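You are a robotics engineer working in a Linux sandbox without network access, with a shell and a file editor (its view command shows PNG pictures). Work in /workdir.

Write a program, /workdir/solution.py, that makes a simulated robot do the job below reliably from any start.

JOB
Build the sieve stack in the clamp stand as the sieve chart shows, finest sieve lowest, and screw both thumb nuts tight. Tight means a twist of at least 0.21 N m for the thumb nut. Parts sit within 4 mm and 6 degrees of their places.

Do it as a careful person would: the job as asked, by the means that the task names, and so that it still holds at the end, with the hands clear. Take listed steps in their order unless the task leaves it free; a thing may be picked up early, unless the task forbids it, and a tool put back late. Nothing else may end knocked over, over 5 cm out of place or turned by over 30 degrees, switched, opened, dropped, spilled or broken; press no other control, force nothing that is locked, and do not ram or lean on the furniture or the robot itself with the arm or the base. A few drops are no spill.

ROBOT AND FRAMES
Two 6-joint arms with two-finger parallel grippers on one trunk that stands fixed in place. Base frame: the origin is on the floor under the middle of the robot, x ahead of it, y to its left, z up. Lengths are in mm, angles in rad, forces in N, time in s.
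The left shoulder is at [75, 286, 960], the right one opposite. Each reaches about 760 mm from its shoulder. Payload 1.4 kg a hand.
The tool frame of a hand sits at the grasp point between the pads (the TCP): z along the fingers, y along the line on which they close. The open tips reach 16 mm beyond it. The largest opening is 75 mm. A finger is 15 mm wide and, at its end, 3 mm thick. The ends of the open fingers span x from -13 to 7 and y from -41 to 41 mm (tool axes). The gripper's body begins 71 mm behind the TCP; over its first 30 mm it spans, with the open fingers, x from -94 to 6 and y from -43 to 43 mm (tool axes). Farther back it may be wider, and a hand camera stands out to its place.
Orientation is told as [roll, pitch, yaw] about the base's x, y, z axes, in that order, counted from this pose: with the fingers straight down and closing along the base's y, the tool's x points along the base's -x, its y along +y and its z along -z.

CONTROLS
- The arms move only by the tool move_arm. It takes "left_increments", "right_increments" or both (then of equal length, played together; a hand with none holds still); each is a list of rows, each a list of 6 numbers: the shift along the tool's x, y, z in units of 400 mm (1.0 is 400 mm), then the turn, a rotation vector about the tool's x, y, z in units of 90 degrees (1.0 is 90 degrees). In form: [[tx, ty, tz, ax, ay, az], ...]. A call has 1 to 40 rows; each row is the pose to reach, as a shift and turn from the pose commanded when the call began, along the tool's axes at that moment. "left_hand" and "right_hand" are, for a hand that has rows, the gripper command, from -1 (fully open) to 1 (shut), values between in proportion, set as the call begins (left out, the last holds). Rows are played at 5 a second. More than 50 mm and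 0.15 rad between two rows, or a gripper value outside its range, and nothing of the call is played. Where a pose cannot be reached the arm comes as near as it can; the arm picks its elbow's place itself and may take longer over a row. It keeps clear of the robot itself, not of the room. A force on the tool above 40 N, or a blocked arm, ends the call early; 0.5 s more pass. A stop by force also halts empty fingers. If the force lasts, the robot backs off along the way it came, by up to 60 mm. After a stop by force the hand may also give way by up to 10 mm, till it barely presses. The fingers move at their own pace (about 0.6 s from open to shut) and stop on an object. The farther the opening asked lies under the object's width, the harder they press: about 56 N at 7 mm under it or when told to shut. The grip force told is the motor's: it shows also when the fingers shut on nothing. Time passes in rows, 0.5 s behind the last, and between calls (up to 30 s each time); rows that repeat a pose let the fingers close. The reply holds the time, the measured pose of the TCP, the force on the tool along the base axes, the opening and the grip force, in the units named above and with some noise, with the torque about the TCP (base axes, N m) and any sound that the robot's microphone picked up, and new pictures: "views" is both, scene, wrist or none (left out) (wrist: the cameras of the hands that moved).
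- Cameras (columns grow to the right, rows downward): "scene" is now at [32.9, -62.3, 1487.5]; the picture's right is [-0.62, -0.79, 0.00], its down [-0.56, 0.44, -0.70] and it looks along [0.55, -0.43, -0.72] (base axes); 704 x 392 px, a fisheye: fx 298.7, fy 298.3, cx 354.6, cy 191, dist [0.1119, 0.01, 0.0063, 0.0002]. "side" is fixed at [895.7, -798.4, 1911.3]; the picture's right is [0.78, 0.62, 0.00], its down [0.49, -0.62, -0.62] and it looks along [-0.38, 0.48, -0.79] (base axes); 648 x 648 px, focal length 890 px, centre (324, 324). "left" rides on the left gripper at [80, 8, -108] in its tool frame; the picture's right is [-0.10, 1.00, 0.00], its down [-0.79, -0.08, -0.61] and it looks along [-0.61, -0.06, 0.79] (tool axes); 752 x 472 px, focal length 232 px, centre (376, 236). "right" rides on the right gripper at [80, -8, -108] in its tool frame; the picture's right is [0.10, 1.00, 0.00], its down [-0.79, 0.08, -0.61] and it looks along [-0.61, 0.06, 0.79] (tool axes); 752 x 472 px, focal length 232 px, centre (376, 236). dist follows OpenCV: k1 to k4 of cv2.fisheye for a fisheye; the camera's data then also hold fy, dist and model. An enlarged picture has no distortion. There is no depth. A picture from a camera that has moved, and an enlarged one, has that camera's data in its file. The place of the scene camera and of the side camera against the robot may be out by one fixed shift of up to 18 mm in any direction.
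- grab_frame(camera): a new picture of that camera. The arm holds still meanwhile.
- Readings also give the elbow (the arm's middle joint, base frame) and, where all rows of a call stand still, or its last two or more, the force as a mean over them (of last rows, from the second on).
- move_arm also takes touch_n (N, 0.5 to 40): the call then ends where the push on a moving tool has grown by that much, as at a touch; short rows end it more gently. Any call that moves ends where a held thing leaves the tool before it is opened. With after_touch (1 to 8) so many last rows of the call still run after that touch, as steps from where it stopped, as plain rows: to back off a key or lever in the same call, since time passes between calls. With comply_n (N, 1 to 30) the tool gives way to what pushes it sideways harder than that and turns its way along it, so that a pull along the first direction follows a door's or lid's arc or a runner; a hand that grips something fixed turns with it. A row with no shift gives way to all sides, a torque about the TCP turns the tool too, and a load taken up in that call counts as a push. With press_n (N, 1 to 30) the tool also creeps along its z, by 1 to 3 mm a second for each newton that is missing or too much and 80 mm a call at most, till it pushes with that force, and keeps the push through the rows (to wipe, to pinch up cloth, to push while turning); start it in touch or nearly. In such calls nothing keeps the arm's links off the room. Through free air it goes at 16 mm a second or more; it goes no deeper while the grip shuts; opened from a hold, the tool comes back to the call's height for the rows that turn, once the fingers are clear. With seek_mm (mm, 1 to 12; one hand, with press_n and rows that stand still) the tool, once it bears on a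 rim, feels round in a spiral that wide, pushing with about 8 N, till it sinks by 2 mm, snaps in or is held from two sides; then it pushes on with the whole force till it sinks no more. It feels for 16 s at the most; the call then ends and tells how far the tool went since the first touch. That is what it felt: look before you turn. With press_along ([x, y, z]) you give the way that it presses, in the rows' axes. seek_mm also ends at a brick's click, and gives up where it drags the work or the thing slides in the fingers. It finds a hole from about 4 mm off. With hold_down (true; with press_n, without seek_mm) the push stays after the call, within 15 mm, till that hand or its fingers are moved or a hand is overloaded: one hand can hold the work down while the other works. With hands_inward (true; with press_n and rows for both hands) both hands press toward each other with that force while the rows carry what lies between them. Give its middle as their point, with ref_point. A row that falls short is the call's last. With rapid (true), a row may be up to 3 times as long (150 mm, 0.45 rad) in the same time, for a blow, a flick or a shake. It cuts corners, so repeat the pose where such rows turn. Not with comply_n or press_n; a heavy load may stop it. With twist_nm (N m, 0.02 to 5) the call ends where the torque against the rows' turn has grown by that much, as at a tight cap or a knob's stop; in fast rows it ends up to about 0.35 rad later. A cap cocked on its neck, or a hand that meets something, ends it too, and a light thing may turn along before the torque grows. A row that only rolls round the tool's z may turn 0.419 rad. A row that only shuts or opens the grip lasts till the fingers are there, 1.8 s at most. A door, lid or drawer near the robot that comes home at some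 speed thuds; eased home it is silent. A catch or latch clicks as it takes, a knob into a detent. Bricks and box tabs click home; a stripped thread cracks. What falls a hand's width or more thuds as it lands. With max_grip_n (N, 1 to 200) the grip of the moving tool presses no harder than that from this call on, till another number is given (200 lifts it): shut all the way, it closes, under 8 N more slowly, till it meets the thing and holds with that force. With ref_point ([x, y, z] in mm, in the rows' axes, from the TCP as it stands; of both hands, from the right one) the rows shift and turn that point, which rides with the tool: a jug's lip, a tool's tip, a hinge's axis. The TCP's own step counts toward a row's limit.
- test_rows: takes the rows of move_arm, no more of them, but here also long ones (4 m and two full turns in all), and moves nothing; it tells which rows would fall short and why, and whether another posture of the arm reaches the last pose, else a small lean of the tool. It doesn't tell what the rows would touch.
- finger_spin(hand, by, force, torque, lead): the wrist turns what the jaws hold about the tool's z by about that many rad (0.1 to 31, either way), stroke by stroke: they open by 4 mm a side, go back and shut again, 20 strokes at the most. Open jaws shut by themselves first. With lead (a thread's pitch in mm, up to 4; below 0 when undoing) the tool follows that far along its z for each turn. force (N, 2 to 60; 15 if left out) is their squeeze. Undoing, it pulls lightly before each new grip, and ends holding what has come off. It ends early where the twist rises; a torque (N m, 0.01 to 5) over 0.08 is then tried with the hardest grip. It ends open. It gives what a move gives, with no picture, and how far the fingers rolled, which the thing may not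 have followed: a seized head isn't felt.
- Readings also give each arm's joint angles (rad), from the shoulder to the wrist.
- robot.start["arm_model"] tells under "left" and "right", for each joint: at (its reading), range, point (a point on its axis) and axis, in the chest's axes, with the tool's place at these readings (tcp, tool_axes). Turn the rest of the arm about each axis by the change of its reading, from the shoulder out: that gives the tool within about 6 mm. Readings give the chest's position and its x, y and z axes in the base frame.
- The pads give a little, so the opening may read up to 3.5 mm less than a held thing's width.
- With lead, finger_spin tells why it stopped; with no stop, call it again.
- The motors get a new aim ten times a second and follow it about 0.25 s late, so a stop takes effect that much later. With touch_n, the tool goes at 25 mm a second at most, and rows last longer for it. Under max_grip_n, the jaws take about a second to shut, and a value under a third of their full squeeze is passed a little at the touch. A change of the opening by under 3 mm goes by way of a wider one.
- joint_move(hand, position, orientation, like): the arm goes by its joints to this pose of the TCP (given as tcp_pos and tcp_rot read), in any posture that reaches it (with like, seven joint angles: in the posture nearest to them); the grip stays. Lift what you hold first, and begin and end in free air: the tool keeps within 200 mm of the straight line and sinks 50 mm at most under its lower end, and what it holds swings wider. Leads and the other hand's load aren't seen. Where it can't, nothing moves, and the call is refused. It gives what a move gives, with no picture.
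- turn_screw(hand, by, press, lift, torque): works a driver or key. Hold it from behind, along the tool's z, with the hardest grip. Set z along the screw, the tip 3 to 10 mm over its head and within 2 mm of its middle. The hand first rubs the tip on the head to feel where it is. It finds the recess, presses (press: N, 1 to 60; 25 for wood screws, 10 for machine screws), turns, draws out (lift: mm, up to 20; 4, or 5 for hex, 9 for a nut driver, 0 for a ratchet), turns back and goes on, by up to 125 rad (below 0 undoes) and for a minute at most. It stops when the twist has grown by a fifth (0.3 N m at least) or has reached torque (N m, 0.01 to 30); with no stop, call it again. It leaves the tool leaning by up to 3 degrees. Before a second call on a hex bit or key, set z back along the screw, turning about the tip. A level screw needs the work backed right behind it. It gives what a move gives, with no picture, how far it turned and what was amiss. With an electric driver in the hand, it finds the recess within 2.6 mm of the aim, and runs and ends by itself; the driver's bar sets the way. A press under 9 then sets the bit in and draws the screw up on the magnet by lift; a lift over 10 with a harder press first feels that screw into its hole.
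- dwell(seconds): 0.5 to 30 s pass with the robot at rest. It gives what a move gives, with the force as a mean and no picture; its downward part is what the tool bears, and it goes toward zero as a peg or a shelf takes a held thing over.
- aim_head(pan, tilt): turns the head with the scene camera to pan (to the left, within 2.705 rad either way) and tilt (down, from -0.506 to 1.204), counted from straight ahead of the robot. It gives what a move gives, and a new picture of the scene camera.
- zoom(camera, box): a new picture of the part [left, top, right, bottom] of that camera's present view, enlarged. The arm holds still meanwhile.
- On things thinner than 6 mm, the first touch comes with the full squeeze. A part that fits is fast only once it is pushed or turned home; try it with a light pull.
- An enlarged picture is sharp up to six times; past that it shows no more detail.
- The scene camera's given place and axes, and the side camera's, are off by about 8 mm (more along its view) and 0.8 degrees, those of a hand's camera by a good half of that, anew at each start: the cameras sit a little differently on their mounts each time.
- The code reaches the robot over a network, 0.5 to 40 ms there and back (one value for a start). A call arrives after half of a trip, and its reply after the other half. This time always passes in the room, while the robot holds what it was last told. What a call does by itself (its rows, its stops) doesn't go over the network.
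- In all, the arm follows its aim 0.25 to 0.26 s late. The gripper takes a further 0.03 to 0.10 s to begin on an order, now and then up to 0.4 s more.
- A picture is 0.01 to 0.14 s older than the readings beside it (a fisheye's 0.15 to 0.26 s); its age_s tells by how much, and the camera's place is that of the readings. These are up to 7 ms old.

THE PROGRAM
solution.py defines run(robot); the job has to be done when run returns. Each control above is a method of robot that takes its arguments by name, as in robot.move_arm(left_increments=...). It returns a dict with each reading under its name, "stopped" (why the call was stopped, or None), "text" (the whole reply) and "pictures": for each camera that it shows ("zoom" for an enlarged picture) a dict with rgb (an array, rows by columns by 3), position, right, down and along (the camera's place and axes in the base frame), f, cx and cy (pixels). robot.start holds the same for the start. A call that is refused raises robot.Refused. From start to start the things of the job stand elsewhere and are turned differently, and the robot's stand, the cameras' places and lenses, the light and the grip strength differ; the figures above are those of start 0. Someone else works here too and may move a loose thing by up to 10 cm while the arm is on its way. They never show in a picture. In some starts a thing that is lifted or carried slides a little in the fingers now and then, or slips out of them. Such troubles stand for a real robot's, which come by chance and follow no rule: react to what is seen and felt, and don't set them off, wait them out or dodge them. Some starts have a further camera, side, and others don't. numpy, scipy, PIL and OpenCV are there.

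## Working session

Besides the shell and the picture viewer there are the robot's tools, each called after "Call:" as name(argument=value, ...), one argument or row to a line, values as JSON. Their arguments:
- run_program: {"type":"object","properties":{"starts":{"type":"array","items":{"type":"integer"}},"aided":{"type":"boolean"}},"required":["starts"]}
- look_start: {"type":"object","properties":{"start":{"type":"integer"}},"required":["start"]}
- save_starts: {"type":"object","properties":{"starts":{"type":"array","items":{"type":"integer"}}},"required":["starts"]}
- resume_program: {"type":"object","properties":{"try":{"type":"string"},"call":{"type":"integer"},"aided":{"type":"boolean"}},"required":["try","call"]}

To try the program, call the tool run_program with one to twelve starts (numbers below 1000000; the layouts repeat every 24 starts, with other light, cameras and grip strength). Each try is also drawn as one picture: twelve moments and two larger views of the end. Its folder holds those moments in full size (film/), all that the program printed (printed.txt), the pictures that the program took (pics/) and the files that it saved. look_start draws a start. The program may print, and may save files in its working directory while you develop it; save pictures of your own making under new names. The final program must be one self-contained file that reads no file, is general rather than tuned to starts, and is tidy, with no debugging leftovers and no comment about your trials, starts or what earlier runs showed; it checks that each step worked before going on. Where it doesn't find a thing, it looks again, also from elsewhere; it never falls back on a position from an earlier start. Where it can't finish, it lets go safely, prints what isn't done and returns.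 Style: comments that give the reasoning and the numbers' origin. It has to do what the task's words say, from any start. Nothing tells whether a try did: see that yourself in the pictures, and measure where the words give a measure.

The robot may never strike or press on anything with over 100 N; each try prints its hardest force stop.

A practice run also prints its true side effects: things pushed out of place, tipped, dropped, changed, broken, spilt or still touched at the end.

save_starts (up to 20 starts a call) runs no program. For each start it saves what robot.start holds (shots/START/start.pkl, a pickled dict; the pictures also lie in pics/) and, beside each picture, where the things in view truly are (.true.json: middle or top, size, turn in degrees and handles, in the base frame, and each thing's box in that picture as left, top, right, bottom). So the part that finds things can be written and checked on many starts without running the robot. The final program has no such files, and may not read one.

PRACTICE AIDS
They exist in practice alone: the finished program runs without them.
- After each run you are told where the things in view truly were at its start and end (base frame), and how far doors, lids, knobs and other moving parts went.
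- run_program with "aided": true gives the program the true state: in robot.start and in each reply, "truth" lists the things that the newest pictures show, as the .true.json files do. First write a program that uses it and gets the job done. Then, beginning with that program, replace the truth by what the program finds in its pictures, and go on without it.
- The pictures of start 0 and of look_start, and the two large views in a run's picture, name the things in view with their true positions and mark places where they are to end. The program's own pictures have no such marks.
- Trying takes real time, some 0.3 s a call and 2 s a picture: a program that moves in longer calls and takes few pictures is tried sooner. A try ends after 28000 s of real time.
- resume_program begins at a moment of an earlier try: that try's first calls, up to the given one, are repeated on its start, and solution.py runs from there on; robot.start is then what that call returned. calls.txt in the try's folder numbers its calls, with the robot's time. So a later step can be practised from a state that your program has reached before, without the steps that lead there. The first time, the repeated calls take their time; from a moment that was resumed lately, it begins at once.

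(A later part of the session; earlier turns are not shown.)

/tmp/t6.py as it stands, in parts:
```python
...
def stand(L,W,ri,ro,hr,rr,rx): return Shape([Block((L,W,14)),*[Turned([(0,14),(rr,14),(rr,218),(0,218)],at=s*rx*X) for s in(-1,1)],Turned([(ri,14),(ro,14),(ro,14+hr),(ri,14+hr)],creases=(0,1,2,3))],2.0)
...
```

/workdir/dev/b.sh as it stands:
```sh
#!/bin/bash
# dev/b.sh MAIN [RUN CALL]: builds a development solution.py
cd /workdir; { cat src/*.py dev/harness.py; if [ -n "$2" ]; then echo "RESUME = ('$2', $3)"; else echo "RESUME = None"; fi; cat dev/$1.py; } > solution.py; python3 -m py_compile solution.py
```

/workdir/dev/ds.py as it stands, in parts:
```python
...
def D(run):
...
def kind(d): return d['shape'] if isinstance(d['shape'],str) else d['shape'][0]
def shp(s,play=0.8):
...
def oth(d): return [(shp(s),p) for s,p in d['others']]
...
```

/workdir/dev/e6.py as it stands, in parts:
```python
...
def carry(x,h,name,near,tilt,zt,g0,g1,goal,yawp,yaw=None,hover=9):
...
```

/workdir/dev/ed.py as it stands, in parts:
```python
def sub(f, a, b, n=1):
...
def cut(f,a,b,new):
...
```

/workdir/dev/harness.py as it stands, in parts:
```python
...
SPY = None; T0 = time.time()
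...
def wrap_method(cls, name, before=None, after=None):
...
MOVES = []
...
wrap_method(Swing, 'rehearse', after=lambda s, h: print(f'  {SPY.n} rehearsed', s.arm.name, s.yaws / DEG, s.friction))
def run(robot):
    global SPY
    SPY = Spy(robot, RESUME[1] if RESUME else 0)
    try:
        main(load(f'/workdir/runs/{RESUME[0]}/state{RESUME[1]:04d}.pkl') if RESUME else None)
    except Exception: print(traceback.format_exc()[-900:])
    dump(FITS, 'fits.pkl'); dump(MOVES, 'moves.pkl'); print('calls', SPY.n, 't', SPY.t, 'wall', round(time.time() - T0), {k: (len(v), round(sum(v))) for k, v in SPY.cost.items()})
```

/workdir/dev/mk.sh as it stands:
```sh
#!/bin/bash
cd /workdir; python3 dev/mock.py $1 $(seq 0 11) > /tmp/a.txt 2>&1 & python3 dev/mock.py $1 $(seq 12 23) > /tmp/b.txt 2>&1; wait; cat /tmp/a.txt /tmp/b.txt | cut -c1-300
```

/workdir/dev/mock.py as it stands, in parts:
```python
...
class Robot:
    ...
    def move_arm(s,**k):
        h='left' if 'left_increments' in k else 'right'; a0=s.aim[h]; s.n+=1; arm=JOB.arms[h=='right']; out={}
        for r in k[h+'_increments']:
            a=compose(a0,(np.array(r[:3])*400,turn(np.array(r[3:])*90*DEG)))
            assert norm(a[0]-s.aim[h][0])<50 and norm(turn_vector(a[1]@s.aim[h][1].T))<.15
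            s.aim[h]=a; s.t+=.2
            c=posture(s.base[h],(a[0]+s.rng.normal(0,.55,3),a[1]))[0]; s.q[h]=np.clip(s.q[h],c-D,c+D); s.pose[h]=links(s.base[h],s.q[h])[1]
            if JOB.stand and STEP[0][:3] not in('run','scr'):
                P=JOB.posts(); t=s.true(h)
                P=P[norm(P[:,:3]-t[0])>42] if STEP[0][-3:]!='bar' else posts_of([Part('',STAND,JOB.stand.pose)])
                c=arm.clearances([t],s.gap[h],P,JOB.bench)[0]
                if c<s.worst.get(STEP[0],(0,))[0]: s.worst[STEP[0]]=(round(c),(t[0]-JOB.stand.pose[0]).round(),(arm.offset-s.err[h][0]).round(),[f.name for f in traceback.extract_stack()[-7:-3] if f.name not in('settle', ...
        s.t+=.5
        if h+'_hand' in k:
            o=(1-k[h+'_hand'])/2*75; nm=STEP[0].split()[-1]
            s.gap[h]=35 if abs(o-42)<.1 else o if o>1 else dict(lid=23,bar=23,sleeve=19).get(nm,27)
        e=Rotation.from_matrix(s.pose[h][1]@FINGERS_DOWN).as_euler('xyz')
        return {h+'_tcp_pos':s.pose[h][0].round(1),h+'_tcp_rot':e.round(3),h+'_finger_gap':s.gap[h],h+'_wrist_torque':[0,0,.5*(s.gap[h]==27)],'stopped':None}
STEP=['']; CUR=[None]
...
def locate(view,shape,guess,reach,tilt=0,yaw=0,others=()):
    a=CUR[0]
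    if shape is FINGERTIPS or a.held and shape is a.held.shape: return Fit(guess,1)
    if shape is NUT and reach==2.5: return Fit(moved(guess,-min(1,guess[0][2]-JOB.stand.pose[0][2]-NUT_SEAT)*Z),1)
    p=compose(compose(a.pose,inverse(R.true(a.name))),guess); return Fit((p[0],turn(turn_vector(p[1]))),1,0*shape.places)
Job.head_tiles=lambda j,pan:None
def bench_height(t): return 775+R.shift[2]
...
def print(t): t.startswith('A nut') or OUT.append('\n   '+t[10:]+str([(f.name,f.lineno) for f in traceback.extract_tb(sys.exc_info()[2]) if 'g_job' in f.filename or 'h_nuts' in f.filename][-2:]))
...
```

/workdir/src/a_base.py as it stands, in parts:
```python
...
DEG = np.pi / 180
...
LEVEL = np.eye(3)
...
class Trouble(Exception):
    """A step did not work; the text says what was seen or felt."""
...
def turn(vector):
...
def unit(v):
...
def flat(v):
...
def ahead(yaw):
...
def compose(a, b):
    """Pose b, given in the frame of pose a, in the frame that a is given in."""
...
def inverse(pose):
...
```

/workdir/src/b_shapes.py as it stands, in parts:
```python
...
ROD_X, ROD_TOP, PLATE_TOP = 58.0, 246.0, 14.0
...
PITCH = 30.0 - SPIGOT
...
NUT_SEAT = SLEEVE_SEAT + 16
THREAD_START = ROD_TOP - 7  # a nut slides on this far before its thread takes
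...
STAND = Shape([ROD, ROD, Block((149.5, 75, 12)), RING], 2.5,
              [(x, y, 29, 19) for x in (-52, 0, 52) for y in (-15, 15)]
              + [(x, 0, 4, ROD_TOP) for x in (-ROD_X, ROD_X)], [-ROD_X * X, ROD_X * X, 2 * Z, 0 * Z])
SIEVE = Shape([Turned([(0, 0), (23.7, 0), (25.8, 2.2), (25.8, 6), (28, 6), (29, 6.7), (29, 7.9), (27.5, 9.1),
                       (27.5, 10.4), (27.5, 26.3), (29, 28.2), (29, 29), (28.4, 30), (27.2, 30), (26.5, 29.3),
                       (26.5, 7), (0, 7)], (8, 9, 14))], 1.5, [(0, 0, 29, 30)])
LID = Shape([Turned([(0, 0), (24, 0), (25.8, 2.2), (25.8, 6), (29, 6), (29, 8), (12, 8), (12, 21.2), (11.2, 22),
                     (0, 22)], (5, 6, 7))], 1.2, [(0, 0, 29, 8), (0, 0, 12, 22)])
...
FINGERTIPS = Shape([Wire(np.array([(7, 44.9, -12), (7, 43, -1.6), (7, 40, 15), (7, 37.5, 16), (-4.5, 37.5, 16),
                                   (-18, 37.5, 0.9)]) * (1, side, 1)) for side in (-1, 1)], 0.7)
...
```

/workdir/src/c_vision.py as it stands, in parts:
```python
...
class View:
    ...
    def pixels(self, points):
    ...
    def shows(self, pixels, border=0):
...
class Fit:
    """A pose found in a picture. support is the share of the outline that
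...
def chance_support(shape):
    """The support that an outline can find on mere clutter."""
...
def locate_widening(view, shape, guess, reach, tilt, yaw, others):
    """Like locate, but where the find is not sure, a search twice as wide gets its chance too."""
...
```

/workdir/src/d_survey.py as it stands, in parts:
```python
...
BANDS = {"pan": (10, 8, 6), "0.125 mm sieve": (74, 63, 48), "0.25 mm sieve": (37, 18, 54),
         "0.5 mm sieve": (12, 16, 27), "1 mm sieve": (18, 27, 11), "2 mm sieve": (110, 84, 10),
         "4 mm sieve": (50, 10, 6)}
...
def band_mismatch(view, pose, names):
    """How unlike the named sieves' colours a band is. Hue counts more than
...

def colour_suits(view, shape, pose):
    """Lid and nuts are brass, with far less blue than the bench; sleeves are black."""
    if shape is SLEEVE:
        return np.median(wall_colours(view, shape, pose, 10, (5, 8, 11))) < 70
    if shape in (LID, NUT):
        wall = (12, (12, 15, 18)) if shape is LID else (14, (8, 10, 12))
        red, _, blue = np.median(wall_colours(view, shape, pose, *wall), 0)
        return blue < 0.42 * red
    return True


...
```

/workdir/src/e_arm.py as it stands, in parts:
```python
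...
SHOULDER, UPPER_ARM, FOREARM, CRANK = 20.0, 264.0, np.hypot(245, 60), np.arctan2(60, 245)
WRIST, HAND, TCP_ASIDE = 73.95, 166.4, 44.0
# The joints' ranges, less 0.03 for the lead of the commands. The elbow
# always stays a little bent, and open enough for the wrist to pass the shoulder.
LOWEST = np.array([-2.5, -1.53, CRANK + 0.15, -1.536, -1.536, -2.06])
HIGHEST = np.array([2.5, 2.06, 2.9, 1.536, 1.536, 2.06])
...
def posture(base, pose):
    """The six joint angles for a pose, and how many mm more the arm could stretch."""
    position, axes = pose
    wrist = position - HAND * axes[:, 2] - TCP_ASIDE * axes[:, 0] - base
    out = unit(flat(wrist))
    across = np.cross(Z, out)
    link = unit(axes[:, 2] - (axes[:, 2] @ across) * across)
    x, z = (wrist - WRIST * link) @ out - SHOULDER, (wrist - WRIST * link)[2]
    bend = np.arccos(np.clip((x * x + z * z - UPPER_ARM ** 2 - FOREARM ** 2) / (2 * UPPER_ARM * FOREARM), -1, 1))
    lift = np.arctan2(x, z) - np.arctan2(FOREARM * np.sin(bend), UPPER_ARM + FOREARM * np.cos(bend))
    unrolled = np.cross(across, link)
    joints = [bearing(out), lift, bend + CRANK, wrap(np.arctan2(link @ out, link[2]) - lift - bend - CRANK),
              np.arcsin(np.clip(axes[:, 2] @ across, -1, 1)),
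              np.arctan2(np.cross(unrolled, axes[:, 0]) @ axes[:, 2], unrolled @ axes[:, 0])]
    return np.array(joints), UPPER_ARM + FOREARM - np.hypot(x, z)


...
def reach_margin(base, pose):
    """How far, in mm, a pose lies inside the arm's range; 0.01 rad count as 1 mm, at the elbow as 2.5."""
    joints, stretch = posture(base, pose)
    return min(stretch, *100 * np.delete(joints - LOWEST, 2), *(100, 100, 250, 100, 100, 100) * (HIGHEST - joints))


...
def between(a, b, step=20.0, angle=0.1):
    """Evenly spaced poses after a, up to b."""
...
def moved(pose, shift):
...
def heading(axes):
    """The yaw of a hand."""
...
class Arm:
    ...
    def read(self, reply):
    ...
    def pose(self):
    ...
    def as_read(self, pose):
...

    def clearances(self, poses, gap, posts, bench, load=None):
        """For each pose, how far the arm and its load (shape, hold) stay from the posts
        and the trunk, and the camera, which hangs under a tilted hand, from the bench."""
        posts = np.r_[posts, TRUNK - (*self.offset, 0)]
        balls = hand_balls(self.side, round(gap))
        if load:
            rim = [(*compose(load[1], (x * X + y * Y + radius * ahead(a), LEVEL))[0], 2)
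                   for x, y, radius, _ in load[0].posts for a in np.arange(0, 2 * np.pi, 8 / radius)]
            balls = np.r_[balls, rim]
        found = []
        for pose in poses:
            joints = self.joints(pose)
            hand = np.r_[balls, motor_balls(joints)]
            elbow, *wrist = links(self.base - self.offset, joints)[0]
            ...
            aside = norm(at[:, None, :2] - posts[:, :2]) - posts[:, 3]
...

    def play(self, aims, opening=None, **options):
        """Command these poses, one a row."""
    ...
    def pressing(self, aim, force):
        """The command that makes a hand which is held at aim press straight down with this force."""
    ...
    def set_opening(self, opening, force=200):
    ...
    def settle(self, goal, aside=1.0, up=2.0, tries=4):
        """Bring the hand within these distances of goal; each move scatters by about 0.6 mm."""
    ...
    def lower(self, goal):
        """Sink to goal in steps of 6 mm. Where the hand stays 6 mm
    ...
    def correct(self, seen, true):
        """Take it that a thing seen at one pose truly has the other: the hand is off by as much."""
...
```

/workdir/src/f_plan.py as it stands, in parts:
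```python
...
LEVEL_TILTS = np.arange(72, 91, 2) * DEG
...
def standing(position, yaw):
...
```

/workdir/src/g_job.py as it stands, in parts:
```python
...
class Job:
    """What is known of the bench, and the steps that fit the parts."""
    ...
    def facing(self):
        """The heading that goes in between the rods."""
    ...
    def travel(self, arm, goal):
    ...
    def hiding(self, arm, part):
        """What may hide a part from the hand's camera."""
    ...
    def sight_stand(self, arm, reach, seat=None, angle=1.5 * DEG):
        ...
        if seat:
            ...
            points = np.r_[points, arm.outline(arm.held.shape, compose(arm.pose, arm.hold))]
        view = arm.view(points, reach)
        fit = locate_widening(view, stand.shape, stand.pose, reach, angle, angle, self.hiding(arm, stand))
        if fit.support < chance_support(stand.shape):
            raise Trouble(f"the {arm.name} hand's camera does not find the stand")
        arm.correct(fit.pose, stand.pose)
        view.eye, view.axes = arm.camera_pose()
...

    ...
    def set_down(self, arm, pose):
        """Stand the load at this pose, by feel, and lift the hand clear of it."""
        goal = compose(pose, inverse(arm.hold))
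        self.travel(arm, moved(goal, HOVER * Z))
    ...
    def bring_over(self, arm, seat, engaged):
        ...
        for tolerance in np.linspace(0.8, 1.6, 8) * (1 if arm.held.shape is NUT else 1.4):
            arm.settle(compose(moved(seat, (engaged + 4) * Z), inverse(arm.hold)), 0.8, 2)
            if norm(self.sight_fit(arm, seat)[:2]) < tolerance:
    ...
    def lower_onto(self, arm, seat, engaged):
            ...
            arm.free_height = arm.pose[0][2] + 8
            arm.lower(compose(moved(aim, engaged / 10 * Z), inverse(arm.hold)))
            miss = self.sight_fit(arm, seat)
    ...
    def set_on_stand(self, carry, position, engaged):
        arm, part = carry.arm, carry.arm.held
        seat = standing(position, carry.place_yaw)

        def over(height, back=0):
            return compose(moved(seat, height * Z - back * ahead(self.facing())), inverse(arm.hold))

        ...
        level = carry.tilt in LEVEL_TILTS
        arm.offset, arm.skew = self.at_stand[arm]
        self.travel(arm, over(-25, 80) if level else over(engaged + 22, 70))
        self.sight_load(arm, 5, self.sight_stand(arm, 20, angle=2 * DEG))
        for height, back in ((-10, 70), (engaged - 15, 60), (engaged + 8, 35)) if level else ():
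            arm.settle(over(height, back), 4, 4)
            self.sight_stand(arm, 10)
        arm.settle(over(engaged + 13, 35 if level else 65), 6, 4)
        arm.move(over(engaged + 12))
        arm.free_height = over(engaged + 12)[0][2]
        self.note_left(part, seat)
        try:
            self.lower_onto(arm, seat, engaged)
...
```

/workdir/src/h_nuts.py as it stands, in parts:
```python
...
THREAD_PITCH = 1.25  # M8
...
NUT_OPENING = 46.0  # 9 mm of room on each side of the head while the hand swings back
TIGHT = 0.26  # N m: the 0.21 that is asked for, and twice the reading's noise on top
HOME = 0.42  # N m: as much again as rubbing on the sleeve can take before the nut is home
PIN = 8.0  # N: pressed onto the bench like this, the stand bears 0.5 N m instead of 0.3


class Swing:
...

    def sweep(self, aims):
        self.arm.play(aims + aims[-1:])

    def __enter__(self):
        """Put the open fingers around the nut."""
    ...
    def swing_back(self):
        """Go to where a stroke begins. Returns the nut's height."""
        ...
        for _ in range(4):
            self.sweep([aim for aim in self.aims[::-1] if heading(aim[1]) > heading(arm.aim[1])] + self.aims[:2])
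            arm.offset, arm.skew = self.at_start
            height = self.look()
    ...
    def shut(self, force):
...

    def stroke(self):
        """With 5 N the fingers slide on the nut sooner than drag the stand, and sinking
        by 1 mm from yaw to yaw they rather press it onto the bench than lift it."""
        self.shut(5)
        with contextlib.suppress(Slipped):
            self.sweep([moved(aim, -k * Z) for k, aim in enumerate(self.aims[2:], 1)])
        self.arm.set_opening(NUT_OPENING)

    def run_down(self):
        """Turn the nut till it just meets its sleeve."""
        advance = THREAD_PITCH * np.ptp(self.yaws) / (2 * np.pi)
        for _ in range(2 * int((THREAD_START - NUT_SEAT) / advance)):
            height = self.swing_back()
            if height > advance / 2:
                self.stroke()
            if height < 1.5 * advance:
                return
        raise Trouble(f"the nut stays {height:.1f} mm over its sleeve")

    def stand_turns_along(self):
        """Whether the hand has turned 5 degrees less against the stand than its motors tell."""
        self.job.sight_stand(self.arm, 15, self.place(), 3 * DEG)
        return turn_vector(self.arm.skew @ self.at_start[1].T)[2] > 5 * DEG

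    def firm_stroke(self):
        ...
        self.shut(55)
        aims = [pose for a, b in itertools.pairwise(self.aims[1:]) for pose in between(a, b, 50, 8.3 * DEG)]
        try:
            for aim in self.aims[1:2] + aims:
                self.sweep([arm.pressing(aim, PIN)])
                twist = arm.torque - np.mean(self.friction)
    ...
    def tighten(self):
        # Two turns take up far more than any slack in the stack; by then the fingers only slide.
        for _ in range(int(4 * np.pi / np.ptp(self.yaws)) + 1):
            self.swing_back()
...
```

```bash
cd /workdir; export OMP_NUM_THREADS=1 OPENBLAS_NUM_THREADS=1
cat > /tmp/t4.py <<'E'
exec(open('/workdir/dev/ds.py').read())
for run in ['034_start50','034_start53','036_start52','036_start55','037_start61','037_start84']:
    B={}
    for d in D(run):
        k=kind(d); k=(k+str(len(d['shape'][1])) if k=='ASM' else k)
        B[d['n'],k]=max(B.get((d['n'],k),0),d['support'])
    print(run,len(B),' '.join(f'{n}:{k}:{s:.2f}' for (n,k),s in B.items() if s<(.56 if k[0]=='A' or k=='STAND' else .5) and not(run[-2:]=='50' and n>500)and not(run[-2:]=='84' and n>550)))
E
python3 /tmp/t4.py; grep " h " runs/037_start61/log.txt | awk '{printf "%s ", $3}'; echo; grep " h " runs/036_start55/log.txt | awk '{printf "%s ", $3}'; cat dev/ed.py; cat dev/v.py | head -30
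```

```text
034_start50 272 38:STAND:0.56 59:SIEVE:0.46 61:SIEVE:0.45 88:SIEVE:0.45 90:SIEVE:0.44 153:SIEVE:0.17 178:SIEVE:0.47 207:SIEVE:0.49 209:SIEVE:0.49 242:SIEVE:0.45
034_start53 384 38:STAND:0.53 43:STAND:0.52 48:STAND:0.48 51:STAND:0.49 54:STAND:0.53 59:STAND:0.49 62:STAND:0.52 67:STAND:0.29 116:STAND:0.55 120:STAND:0.56 123:STAND:0.51 131:SIEVE:0.48 133:SIEVE:0.48 252:SIEVE:0.49 255:SIEVE:0.49 466:ASM9:0.54 563:SLEEVE:0.49
036_start52 239 182:SIEVE:0.46 380:ASM9:0.53 381:ASM9:0.53
036_start55 449 48:STAND:0.54 58:STAND:0.56 61:STAND:0.55
037_start61 440 43:STAND:0.49 45:STAND:0.52 48:STAND:0.52 50:STAND:0.52 53:STAND:0.55 60:STAND:0.55 63:STAND:0.53 85:ASM1:0.56 424:NUT:0.50 616:ASM12:0.55
037_start84 249 43:STAND:0.56 115:SIEVE:0.17 266:SIEVE:0.46 290:ASM5:0.41 315:ASM5:0.56 357:SIEVE:0.45 361:SIEVE:0.43 420:SIEVE:0.49 425:SIEVE:0.48 426:SIEVE:0.48 550:ASM8:0.42
7.00 6.67 6.39 6.04 5.69 5.41 5.05 4.61 4.25 3.79 3.42 3.15 2.72 2.32 1.98 1.62 1.30 0.97 0.66 7.22 6.90 6.49 6.22 5.88 5.56 5.36 4.92 4.71 4.42 4.21 3.92 3.61 3.20 2.84 2.56 2.11 1.93 1.45 1.15 0.85 0.45 0.20 0.00 -0.13 0.04 0.14 0.05 
7.02 6.70 6.46 6.15 5.75 5.41 5.16 4.83 4.46 4.20 3.90 3.55 3.20 2.97 2.61 2.31 1.92 1.61 1.28 0.92 0.67 0.30 7.04 6.85 6.50 6.13 5.74 5.41 4.99 4.63 4.31 3.97 3.59 3.62 3.33 2.96 2.63 2.24 1.98 1.61 1.44 1.17 0.75 0.36 -0.02 -0.30 -0.41 -0.39 0.13 -0.04 def sub(f, a, b, n=1):
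    f='/workdir/'+(f if '/' in f else f'src/{f}.py'); s=open(f).read(); assert s.count(a)>=1, (f,a); assert n==0 or s.count(a)==n, (f,a,s.count(a)); open(f,'w').write(s.replace(a,b))
def cut(f,a,b,new):
    f='/workdir/'+(f if '/' in f else f'src/{f}.py'); s=open(f).read(); i=s.index(a); j=s.index(b,i) if b else len(s); open(f,'w').write(s[:i]+new+s[j:])
import sys,glob,json,pickle,time,os
from PIL import Image
for _f in sorted(glob.glob('/workdir/src/*.py')): exec(compile(open(_f).read(),_f,'exec'))
np.set_printoptions(precision=2,suppress=True,linewidth=170)
def pf(r,n): return glob.glob(f'/workdir/runs/{r}*/pics/{n:03d}_*.png')[0] if '_' not in r else glob.glob(f'/workdir/runs/{r}/pics/{n:03d}_*.png')[0]
def lp(f):
    p=json.load(open(f[:-4]+'.json')); p['rgb']=np.array(Image.open(f).convert('RGB')); return p
def reading(r,h): return np.array(r[h+'_tcp_pos'],float),Rotation.from_euler('xyz',r[h+'_tcp_rot']).as_matrix()@FINGERS_DOWN
def handpics(run):
    d=glob.glob(f'/workdir/runs/{run}*')[0] if '_' not in run else '/workdir/runs/'+run
    L=pickle.load(open(d+'/log.pkl','rb')); F=[(f,json.load(open(f[:-4]+'.json'))) for f in sorted(glob.glob(d+'/pics/*.png'))]; last=None
    for n,k,r,t in L:
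        if 'left_tcp_pos' in r: last=r
        if n in('zoom','grab_frame') and k['camera'] in('left','right'):
            m=list(r['pictures'].values())[0]
            f=[f for f,j in F if np.allclose(j['position'],m['position'],atol=.06) and abs(j['f']-m['f'])<.1 and abs(j['cx']-m['cx'])<.1]
            if f and last: yield f[0],k['camera'],last,r.get('truth')
def draw(view,items,im=None,s=1):
    im=cv2.resize(view.rgb.astype(np.uint8),None,fx=s,fy=s,interpolation=cv2.INTER_CUBIC) if im is None else im
    for shape,pose,others,col in items:
        P,T,_=shape.edges(pose,view.eye,others); px,_=view.outline(pose,P,T)
        for u,v in (px[view.shows(px)]+.5)*s-.5: cv2.circle(im,(int(round(u)),int(round(v))),1,col,-1)
    return im
def tile(ims,out='/tmp/s.png',nc=3):
    w=max(i.shape[1] for i in ims);h=max(i.shape[0] for i in ims);nc=min(nc,len(ims));nr=(len(ims)+nc-1)//nc
    W=np.zeros((h*nr,w*nc,3),np.uint8)
    for k,i in enumerate(ims): W[h*(k//nc):h*(k//nc)+i.shape[0],w*(k%nc):w*(k%nc)+i.shape[1]]=i if i.ndim==3 else i[...,None]
    Image.fromarray(W).save(out)
def around(view,im,P,w,h,s=1,flip=True):
    u,v=((view.pixels(P)+.5)*s).astype(int); u=int(np.clip(u,w//2,im.shape[1]-w//2)); v=int(np.clip(v,h//2,im.shape[0]-h//2))
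```

```bash
cd /workdir; export OMP_NUM_THREADS=1 OPENBLAS_NUM_THREADS=1
cat > /tmp/e.py <<'E'
exec(open('/workdir/dev/ed.py').read())
# nearest reachable posture instead of a clipped elbow
sub('e_arm','''# The joints' ranges, less 0.03 for the lead of the commands. The elbow
# always stays a little bent, and open enough for the wrist to pass the shoulder.
LOWEST = np.array([-2.5, -1.53, CRANK + 0.15, -1.536, -1.536, -2.06])''','''# The joints' ranges, less 0.03 for the lead of the commands. The
# elbow stays open enough for the wrist to pass the shoulder.
LOWEST = np.array([-2.5, -1.53, CRANK, -1.536, -1.536, -2.06])''')
sub('e_arm','''    """The six joint angles for a pose, and how many mm more the arm could stretch."""''','''    """The six joint angles for a pose, and how many mm more the arm could stretch.
    Toward a pose that is too far, the arm reaches with its elbow still bent by 0.2."""''')
sub('e_arm','''(2 * UPPER_ARM * FOREARM), -1, 1))''','''(2 * UPPER_ARM * FOREARM), -1, 0.98))''')
sub('e_arm','''    """How far, in mm, a pose lies inside the arm's range; 0.01 rad count as 1 mm, at the elbow as 2.5."""
    joints, stretch = posture(base, pose)
    return min(stretch, *100''','''    """How far a pose lies inside the arm's range, in 0.01 rad. A nearly stretched arm
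    is unsteady, so a mm of stretch counts for less, and a folded elbow for more."""
    joints, stretch = posture(base, pose)
    return min(0.7 * stretch, *100''')
sub('e_arm','''    def clearances(self''','''    def carrying(self, pose):
        """The hand's pose that holds the load at this one. Rather than stretch the arm to its
        last 18 mm, a sieve or the lid may lean back by 4 degrees: they right themselves on a rim."""
        for angle in np.arange(5 if self.held.shape in (SIEVE, LID) else 1) * DEG:
            hand = compose((pose[0], pose[1] @ turn(-angle * Y)), inverse(self.hold))
            if posture(self.base, self.as_read(hand))[1] > 18:
                break
        return hand

    def clearances(self''')
sub('g_job','''arm.settle(compose(moved(seat, (engaged + 4) * Z), inverse(arm.hold)), 0.8, 2)''','''arm.settle(arm.carrying(moved(seat, (engaged + 4) * Z)), 0.8, 2)''')
sub('g_job','''arm.lower(compose(moved(aim, engaged / 10 * Z), inverse(arm.hold)))''','''arm.lower(arm.carrying(moved(aim, engaged / 10 * Z)))''')
sub('g_job','''return compose(moved(seat, height * Z - back * ahead(self.facing())), inverse(arm.hold))''','''return arm.carrying(moved(seat, height * Z - back * ahead(self.facing())))''')
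# level check
sub('d_survey','''def colour_suits(''','''def levels_off(view, stand, names):
    """All sieves have the same outline, so a stack of them may be found a level too high or low.
    With three of the named bands in view, their colours tell by how many levels it lies higher."""
    def mismatches(shift):
        poses = [compose(stand, ((PLATE_TOP + (level + shift) * PITCH) * Z, LEVEL)) for level in range(len(names))]
        return [band_mismatch(view, pose, [name]) for pose, name in zip(poses, names)
                if view.shows(view.pixels(pose[0] + 18 * Z + 27 * unit(flat(view.eye - pose[0]))))]

    if len(mismatches(0)) < 3:
        return 0
    return min((-1, 0, 1), key=lambda shift: np.mean(mismatches(shift)) + 0.1 * abs(shift))


def colour_suits(''')
cut('g_job','''        view = arm.view(points, reach)
        fit = locate_widening(view, stand.shape''','''        arm.correct(fit.pose, stand.pose)''','''        others, bands = self.hiding(arm, stand), [part.name for part in self.riders if part.shape is SIEVE]
        for _ in range(2):  # in the first picture the hand may still have been swinging
            view = arm.view(points, reach)
            fit = locate_widening(view, stand.shape, stand.pose, reach, angle, angle, others)
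            if levels := levels_off(view, fit.pose, bands):
                fit = locate(view, stand.shape, compose(fit.pose, (levels * PITCH * Z, LEVEL)), 6, angle, angle, others)
            # A stack's lettering and many rims lend chance some more support.
            if fit.support > chance_support(STAND) + 0.04 * len(bands[:3]):
                break
        else:
            raise Trouble(f"the {arm.name} hand's camera does not find the stand")
''')
# nuts
sub('h_nuts','''PIN = 8.0  # N: pressed onto the bench like this, the stand bears 0.5 N m instead of 0.3
''','''# The stand is so light that a hand on a nut rocks and drags it, and 0.3 N m turn it.
# So the hand also presses it onto the bench, with this many N while the nut runs free and after.
LIGHT_PIN, FIRM_PIN = 8.0, 14.0
PACE = 0.1  # rad a row; any faster, the soft wrist strays from the arc by several mm
''')
cut('h_nuts','''    def sweep(self, aims):''','''    def __enter__''','''    def arc(self, aims, angle):
        return [pose for a, b in itertools.pairwise(aims) for pose in between(a, b, 50, angle)]

    def sweep(self, aims, **options):
        self.arm.play(aims + aims[-1:], **options)

''')
sub('h_nuts','''            self.sweep([aim for aim in self.aims[::-1] if heading(aim[1]) > heading(arm.aim[1])] + self.aims[:2])
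''','''            way = [aim for aim in self.aims[:0:-1] if heading(aim[1]) > heading(arm.aim[1])]
            self.sweep(self.arc([arm.aim, *way, *self.aims[:2]], PACE))
''')
cut('h_nuts','''    def stroke(self):''','''    def stand_turns_along''','''    def stroke(self):
        """Turn the free-running nut in one go. If that ends early, the next look tells how things stand."""
        self.shut(20)
        aims = self.arc([self.aims[1], *self.aims[1:], self.aims[-1]], PACE)
        with contextlib.suppress(Trouble):
            self.sweep([self.arm.pressing(aim, LIGHT_PIN) for aim in aims] + aims[-1:], twist_nm=TIGHT)
        self.arm.set_opening(NUT_OPENING)

    def run_down(self):
        """Turn the nut till it is a stroke or so short of its sleeve."""
        advance = THREAD_PITCH * np.ptp(self.yaws) / (2 * np.pi)
        for _ in range(2 * int((THREAD_START - NUT_SEAT) / advance)):
            height = self.swing_back()
            if height < advance + 0.2:
                return
            self.stroke()
        raise Trouble(f"the nut stays {height:.1f} mm over its sleeve")

''')
sub('h_nuts','''turned 5 degrees less''','''turned 4 degrees less''')
sub('h_nuts','''[2] > 5 * DEG''','''[2] > 4 * DEG''')
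sub('h_nuts','''        aims = [pose for a, b in itertools.pairwise(self.aims[1:]) for pose in between(a, b, 50, 8.3 * DEG)]
        try:
            for aim in self.aims[1:2] + aims:
                self.sweep([arm.pressing(aim, PIN)])''','''        try:
            for aim in self.arc([self.aims[1], *self.aims[1:]], 8.3 * DEG):
                self.sweep([arm.pressing(aim, FIRM_PIN)])''')
sub('h_nuts','''        # Two turns take up far more than any slack in the stack; by then the fingers only slide.
        for _ in range(int(4 * np.pi / np.ptp(self.yaws)) + 1):''','''        # Three turns take up far more than any slack in the stack; by then the fingers only slide.
        for _ in range(int(6 * np.pi / np.ptp(self.yaws))):''')
# mock: pitch of a sieve in the fingers, least stretch
sub('dev/mock.py','''    if shape is FINGERTIPS or''','''    if a.held and shape is SIEVE and reach==6:
        t=np.arccos(-a.pose[1][2,2]); return Fit(compose(guess,(-Z*max(0,t/DEG-34)*.28,turn(-Y*.3*max(0,t-36*DEG)))),1)
    if shape is FINGERTIPS or''')
sub('dev/mock.py','''Job.head_tiles=''','''def levels_off(*a): return 0
_sf=Job.sight_fit
def sf(j,a,seat):
    st=posture(a.base,a.reading)[1]
    if st<20 and '<' not in OUT[-1]: OUT[-1]+=f'<{st:.0f}'
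    return _sf(j,a,seat)
Job.sight_fit=sf
Job.head_tiles=''')
sub('dev/mock.py','''[0,0,.5*(s.gap[h]==27)]''','''[0,0,.5*(s.gap[h]==27)]''')
E
python3 /tmp/e.py && python3 -V && (V=1 python3 dev/mock.py 1 12 7 > /tmp/a.txt & V=1 python3 dev/mock.py 2 12 10 > /tmp/b.txt; wait; cat /tmp/a.txt /tmp/b.txt)
```

```text
Python 3.13.15
12 [615.  10.] pan:l46/-15/-12:13 0.1:l48/-21/-8:13<20 0.2:r52/17/8:13<20 0.5:l52/-6/-8:13<19 1 m:l52/-30/-12:12<20 2 m:r52/10/20:8<17 4 m:l52/-10/-24:7<14 lid:r38/12/52:17 lid:l52/-21/-24:4<19 bar:l52/-58/-30:2<12 bar:l90/-30/-90:-2<18 sle:r52/26/26:-0<7 sle:l52/-19/-22:2<11 nut:r52/-1/26:1<8 nut:r38/8/52:17 nut:l52/-21/-22:2<13 r~92 l~97 r~97 | 628 calls 88s {}
7 [565.  60.] pan:l44/-14/-8:14 0.1:l42/-19/-8:15 0.2:r50/-1/8:13<19 0.5:l38/-3/-8:16 1 m:r52/31/12:12<19 2 m:r52/-1/16:12<18 4 m:l40/-6/-16:16 lid:l42/-52/-20:13 bar:r52/94/30:4<15 bar:r84/30/90:2 sle:l52/-32/-32:9 sle:r40/7/53:17 sle:l44/-19/-21:15 nut:l52/-24/-32:9 nut:l44/-46/-21:13 r~97 l~122 r~102 | 593 calls 38s {}
12 [615.  10.] pan:l44/-17/-8:14 0.1:l44/-23/-8:14 0.2:r52/14/16:9<20 0.5:l48/-9/-8:14 1 m:l50/-32/-8:13<19 2 m:r42/15/50:16 2 m:l52/-23/-8:13<19 4 m:l52/-12/-16:13 lid:l52/-51/-24:11 bar:l50/-58/-30:9 bar:l80/-30/-90:4 sle:r52/23/23:-6<3 
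   fit the sleeve: the sleeve does not come to rest over its seat.[('lower_onto', 303), ('bring_over', 295)] | 403 calls 38s {}
10 [565.  10.] pan:l44/-24/-8:14 0.1:l42/-21/-8:15 0.2:r38/2/8:16 0.5:l38/-10/-8:16 1 m:l40/-35/-8:14 2 m:r44/18/12:14 4 m:l44/-8/-16:15 lid:r46/10/24:15 bar:l46/-93/-30:12 bar:l78/-30/-90:10 sle:r46/10/26:14 sle:l46/-31/-26:14 nut:r46/-2/26:15 nut:l46/-47/-26:13 r~117 l~117 r~117 | 568 calls 29s {}
```

```bash
cd /workdir; export OMP_NUM_THREADS=1 OPENBLAS_NUM_THREADS=1
cat > /tmp/e.py <<'E'
exec(open('/workdir/dev/ed.py').read())
cut('e_arm','''    def carrying(self, pose):''','''    def clearances(self''','''    def carrying(self, pose):
        """The hand's pose that holds the load at this one."""
        return compose(pose, inverse(self.hold))

    def leaning(self, pose):
        """The axes with which the load can be held at this pose. The arm is unsteady in the last 18 mm of
        its stretch, so there the load leans back by up to 4 degrees, which each rim and rod still takes."""
        for angle in np.arange(5) * DEG:
            axes = pose[1] @ turn(-angle * Y)
            if posture(self.base, self.as_read(self.carrying((pose[0], axes))))[1] > 18:
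                break
        return axes

''')
sub('g_job','''        goal = compose(pose, inverse(arm.hold))''','''        goal = arm.carrying(pose)''')
cut('g_job','''        seat = standing(position, carry.place_yaw)
''','''        self.travel(arm, over(-25''','''        arm.offset, arm.skew = self.at_stand[arm]
        seat, level = standing(position, carry.place_yaw), carry.tilt in LEVEL_TILTS
        if not level:
            seat = position, arm.leaning(moved(seat, (engaged + 4) * Z))

        def over(height, back=0):
            return arm.carrying(moved(seat, height * Z - back * ahead(self.facing())))

        # A level hand's camera looks upward, and sees enough of the stand to find it
        # only from below the seat. It then keeps it in sight in short stages.
''')
sub('dev/harness.py','''def run(robot):''','''wrap_method(Swing, 'firm_stroke', before=lambda s: setattr(s, 'm0', len(MOVES)), after=lambda s, r: print(f'  {SPY.n} firm', r, ' '.join(f'{100 * (m[6][2] - np.mean(s.friction)):.0f}' for m in MOVES[s.m0:]), 'Fz', MOVES[-3][5][2]))
def run(robot):''')
E
python3 /tmp/e.py && sed -n '/def set_on_stand/,/def withdraw/p' src/g_job.py; (V=1 python3 dev/mock.py 1 12 > /tmp/a.txt & V=1 python3 dev/mock.py 2 12 > /tmp/b.txt; wait; cat /tmp/a.txt /tmp/b.txt)
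cat > /tmp/t5.py <<'E'
exec(open('/workdir/dev/ds.py').read())
for run in ['036_start52','037_start61','037_start84']:
    for d in D(run):
        if kind(d)=='ASM' and d['file']:
            n=sum(k=='SIEVE' for k,_ in d['shape'][1]); v=view(d); t0=time.time(); k=levels_off(v,d['pose'],list(BANDS)[:n]); t=time.time()-t0
            if k: print(run,d['n'],k,f"{d['support']:.2f} -> {locate(v,shp(d['shape']),compose(d['pose'],(k*PITCH*Z,LEVEL)),6,1.5*DEG,1.5*DEG,oth(d)).support:.2f} {t:.2f}s")
E
python3 /tmp/t5.py
```

```text
    def set_on_stand(self, carry, position, engaged):
        arm, part = carry.arm, carry.arm.held
        arm.offset, arm.skew = self.at_stand[arm]
        seat, level = standing(position, carry.place_yaw), carry.tilt in LEVEL_TILTS
        if not level:
            seat = position, arm.leaning(moved(seat, (engaged + 4) * Z))

        def over(height, back=0):
            return arm.carrying(moved(seat, height * Z - back * ahead(self.facing())))

        # A level hand's camera looks upward, and sees enough of the stand to find it
        # only from below the seat. It then keeps it in sight in short stages.
        self.travel(arm, over(-25, 80) if level else over(engaged + 22, 70))
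        self.sight_load(arm, 5, self.sight_stand(arm, 20, angle=2 * DEG))
        for height, back in ((-10, 70), (engaged - 15, 60), (engaged + 8, 35)) if level else ():
            arm.settle(over(height, back), 4, 4)
            self.sight_stand(arm, 10)
        arm.settle(over(engaged + 13, 35 if level else 65), 6, 4)
        arm.move(over(engaged + 12))
        arm.free_height = over(engaged + 12)[0][2]
        self.note_left(part, seat)
        try:
            self.lower_onto(arm, seat, engaged)
            self.release(arm, seat)
        finally:
            self.withdraw(arm, part.shape)

    def withdraw(self, arm, shape):
12 [615.  10.] pan:l46/-15/-12:13 0.1:l48/-21/-8:13<16 0.2:r52/17/8:13<20 0.5:l52/-6/-8:13<17 1 m:l52/-30/-12:12<19 2 m:r52/10/20:8<18 4 m:l52/-10/-24:7<14 lid:r38/12/52:17 lid:l52/-21/-24:4<16 bar:l52/-58/-30:2<16 bar:l90/-30/-90:-2<19 sle:r52/26/26:-0<15 sle:l52/-19/-22:2<17 nut:r52/-1/26:1<17 nut:r38/8/52:17 nut:l52/-21/-22:2<17 r~92 l~97 r~97 | 671 calls 82s {}
12 [615.  10.] pan:l44/-17/-8:14 0.1:l44/-23/-8:14 0.2:r52/14/16:9<20 0.5:l48/-9/-8:14 1 m:l50/-32/-8:13<19 2 m:r42/15/50:16 2 m:l52/-23/-8:13<19 4 m:l52/-12/-16:13<15 lid:l52/-51/-24:11 bar:l50/-58/-30:9 bar:l80/-30/-90:4 sle:r52/23/23:-6<14 sle:l52/-21/-24:9 nut:r52/-4/23:-5<13 nut:r42/6/50:17 nut:l52/-23/-24:9 r~87 l~107 r~92 | 600 calls 66s {}
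037_start84 275 1 0.65 -> 0.69 0.01s
037_start84 471 1 0.50 -> 0.75 0.01s
037_start84 497 1 0.75 -> 0.76 0.01s
037_start84 547 1 0.65 -> 0.69 0.03s
037_start84 572 1 0.33 -> 0.33 0.02s
037_start84 639 -1 0.34 -> 0.28 0.03s
```

```bash
cd /workdir; dev/b.sh m0
```

```text
(no output)
```

Call:
run_program(
  starts=[108,85],
)

```text
start 108: the program ran to its end; ended at 1036 s after 691 calls; force stops 0; side effects: none; picture: runs/038_start108/film.png
truly, at the start (base frame, mm): sieve pan middle [612.0, 142.0, 790.0], turned 13.0 degrees; test sieve middle [434.0, 155.0, 790.0], turned 7.0 degrees; test sieve middle [620.0, -215.0, 790.0], turned -90.0 degrees; test sieve middle [613.0, 230.0, 790.0], turned -71.0 degrees; test sieve middle [482.0, 56.0, 790.0], turned -77.0 degrees; test sieve middle [612.0, -139.0, 790.0], turned -95.0 degrees; test sieve middle [523.0, 216.0, 790.0], turned -6.0 degrees; sieve lid middle [489.0, -216.0, 786.0], turned -81.0 degrees; clamp bar middle [501.0, -71.0, 781.0], turned -58.0 degrees; spacer sleeve middle [416.0, -137.0, 783.0], turned 138.0 degrees; spacer sleeve middle [540.0, 133.0, 783.0], turned -2.0 degrees; thumb nut middle [557.0, -237.0, 782.0], turned -125.0 degrees; thumb nut middle [542.0, -318.0, 782.0], turned -118.0 degrees; clamp stand middle [615.0, 10.0, 898.0], turned -90.0 degrees
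truly, at the end (base frame, mm): sieve pan middle [616.0, 10.0, 804.0], turned 23.0 degrees; test sieve middle [615.0, 10.0, 828.0], turned 23.0 degrees; test sieve middle [615.0, 10.0, 852.0], turned -92.0 degrees; test sieve middle [615.0, 10.0, 876.0], turned -71.0 degrees; test sieve middle [614.0, 10.0, 900.0], turned -55.0 degrees; test sieve middle [615.0, 10.0, 924.0], turned -89.0 degrees; test sieve middle [614.0, 9.0, 948.0], turned -14.0 degrees; sieve lid middle [615.0, 9.0, 968.0], turned -53.0 degrees; clamp bar middle [779.0, 120.0, 781.0], turned -135.0 degrees; spacer sleeve middle [416.0, -137.0, 783.0], turned 138.0 degrees; spacer sleeve middle [540.0, 133.0, 783.0], turned -2.0 degrees; thumb nut middle [557.0, -237.0, 782.0], turned -125.0 degrees; thumb nut middle [542.0, -318.0, 782.0], turned -118.0 degrees
truly, parts that move: low spot switch turns from -18 (shut) to 18 (open) degrees: 18 at the start, 18 to 18 on the way, 18 at the end; light bar switch turns from -18 (shut) to 18 (open) degrees: 18 at the start, 18 to 18 on the way, 18 at the end; high spot switch turns from -18 (shut) to 18 (open) degrees: 18 at the start, 18 to 18 on the way, 18 at the end
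385 Could not fit the bar: the right arm falls short.
486 Could not fit the bar: the right arm falls short.
532 Could not fit the bar: the bar is not to be seen.
563 Could not fit the bar: the bar is not where it was seen before.
595 Could not fit the bar: the bar is not where it was seen before.
625 Could not fit the bar: the left arm has no free way.
655 Could not fit the bar: the bar is not where it was seen before.
687 Could not fit the bar: the bar is not where it was seen before.
left 10
calls 691 t 1035.6 wall 1397 {'move_arm': (391, 801), 'aim_head': (8, 13), 'zoom': (292, 286)}

start 85: the program ran to its end; ended at 1632 s after 951 calls; force stops 0; side effects: none; picture: runs/038_start85/film.png
truly, at the start (base frame, mm): sieve pan middle [493.0, 47.0, 790.0], turned -96.0 degrees; test sieve middle [405.0, 48.0, 790.0], turned -87.0 degrees; test sieve middle [476.0, -316.0, 790.0], turned -86.0 degrees; test sieve middle [475.0, 136.0, 790.0], turned -98.0 degrees; test sieve middle [328.0, -40.0, 790.0], turned -101.0 degrees; test sieve middle [446.0, -221.0, 790.0], turned -79.0 degrees; test sieve middle [347.0, 140.0, 790.0], turned -92.0 degrees; sieve lid middle [409.0, -451.0, 786.0], turned 53.0 degrees; clamp bar middle [311.0, -196.0, 781.0], turned -94.0 degrees; spacer sleeve middle [370.0, -115.0, 783.0], turned 1.0 degrees; spacer sleeve middle [406.0, -358.0, 783.0], turned 84.0 degrees; thumb nut middle [340.0, -332.0, 782.0], turned 86.0 degrees; thumb nut middle [317.0, -386.0, 782.0], turned -33.0 degrees; clamp stand middle [465.0, -90.0, 898.0], turned -90.0 degrees
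truly, at the end (base frame, mm): sieve pan middle [469.0, -88.0, 804.0], turned -59.0 degrees; test sieve middle [469.0, -88.0, 828.0], turned -63.0 degrees; test sieve middle [469.0, -88.0, 852.0], turned -76.0 degrees; test sieve middle [469.0, -88.0, 875.0], turned -85.0 degrees; test sieve middle [469.0, -88.0, 899.0], turned -141.0 degrees; test sieve middle [469.0, -88.0, 923.0], turned -84.0 degrees; test sieve middle [469.0, -87.0, 947.0], turned -80.0 degrees; sieve lid middle [468.0, -87.0, 967.0], turned 101.0 degrees; clamp bar middle [468.0, -87.0, 984.0], turned 90.0 degrees; spacer sleeve middle [469.0, -30.0, 998.0], turned -1.0 degrees; spacer sleeve middle [468.0, -146.0, 999.0], turned 114.0 degrees; thumb nut middle [469.0, -30.0, 1013.0], turned -154.0 degrees; thumb nut middle [468.0, -146.0, 1014.0], turned 14.0 degrees
truly, parts that move: low spot switch turns from -18 (shut) to 18 (open) degrees: 18 at the start, 18 to 18 on the way, 18 at the end; light bar switch turns from -18 (shut) to 18 (open) degrees: 18 at the start, 18 to 18 on the way, 18 at the end
A nut is tight at 0.57 N m.
A nut is tight at 0.43 N m.
left 0
calls 951 t 1632.0 wall 2423 {'move_arm': (657, 1919), 'aim_head': (3, 7), 'zoom': (291, 260)}
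```

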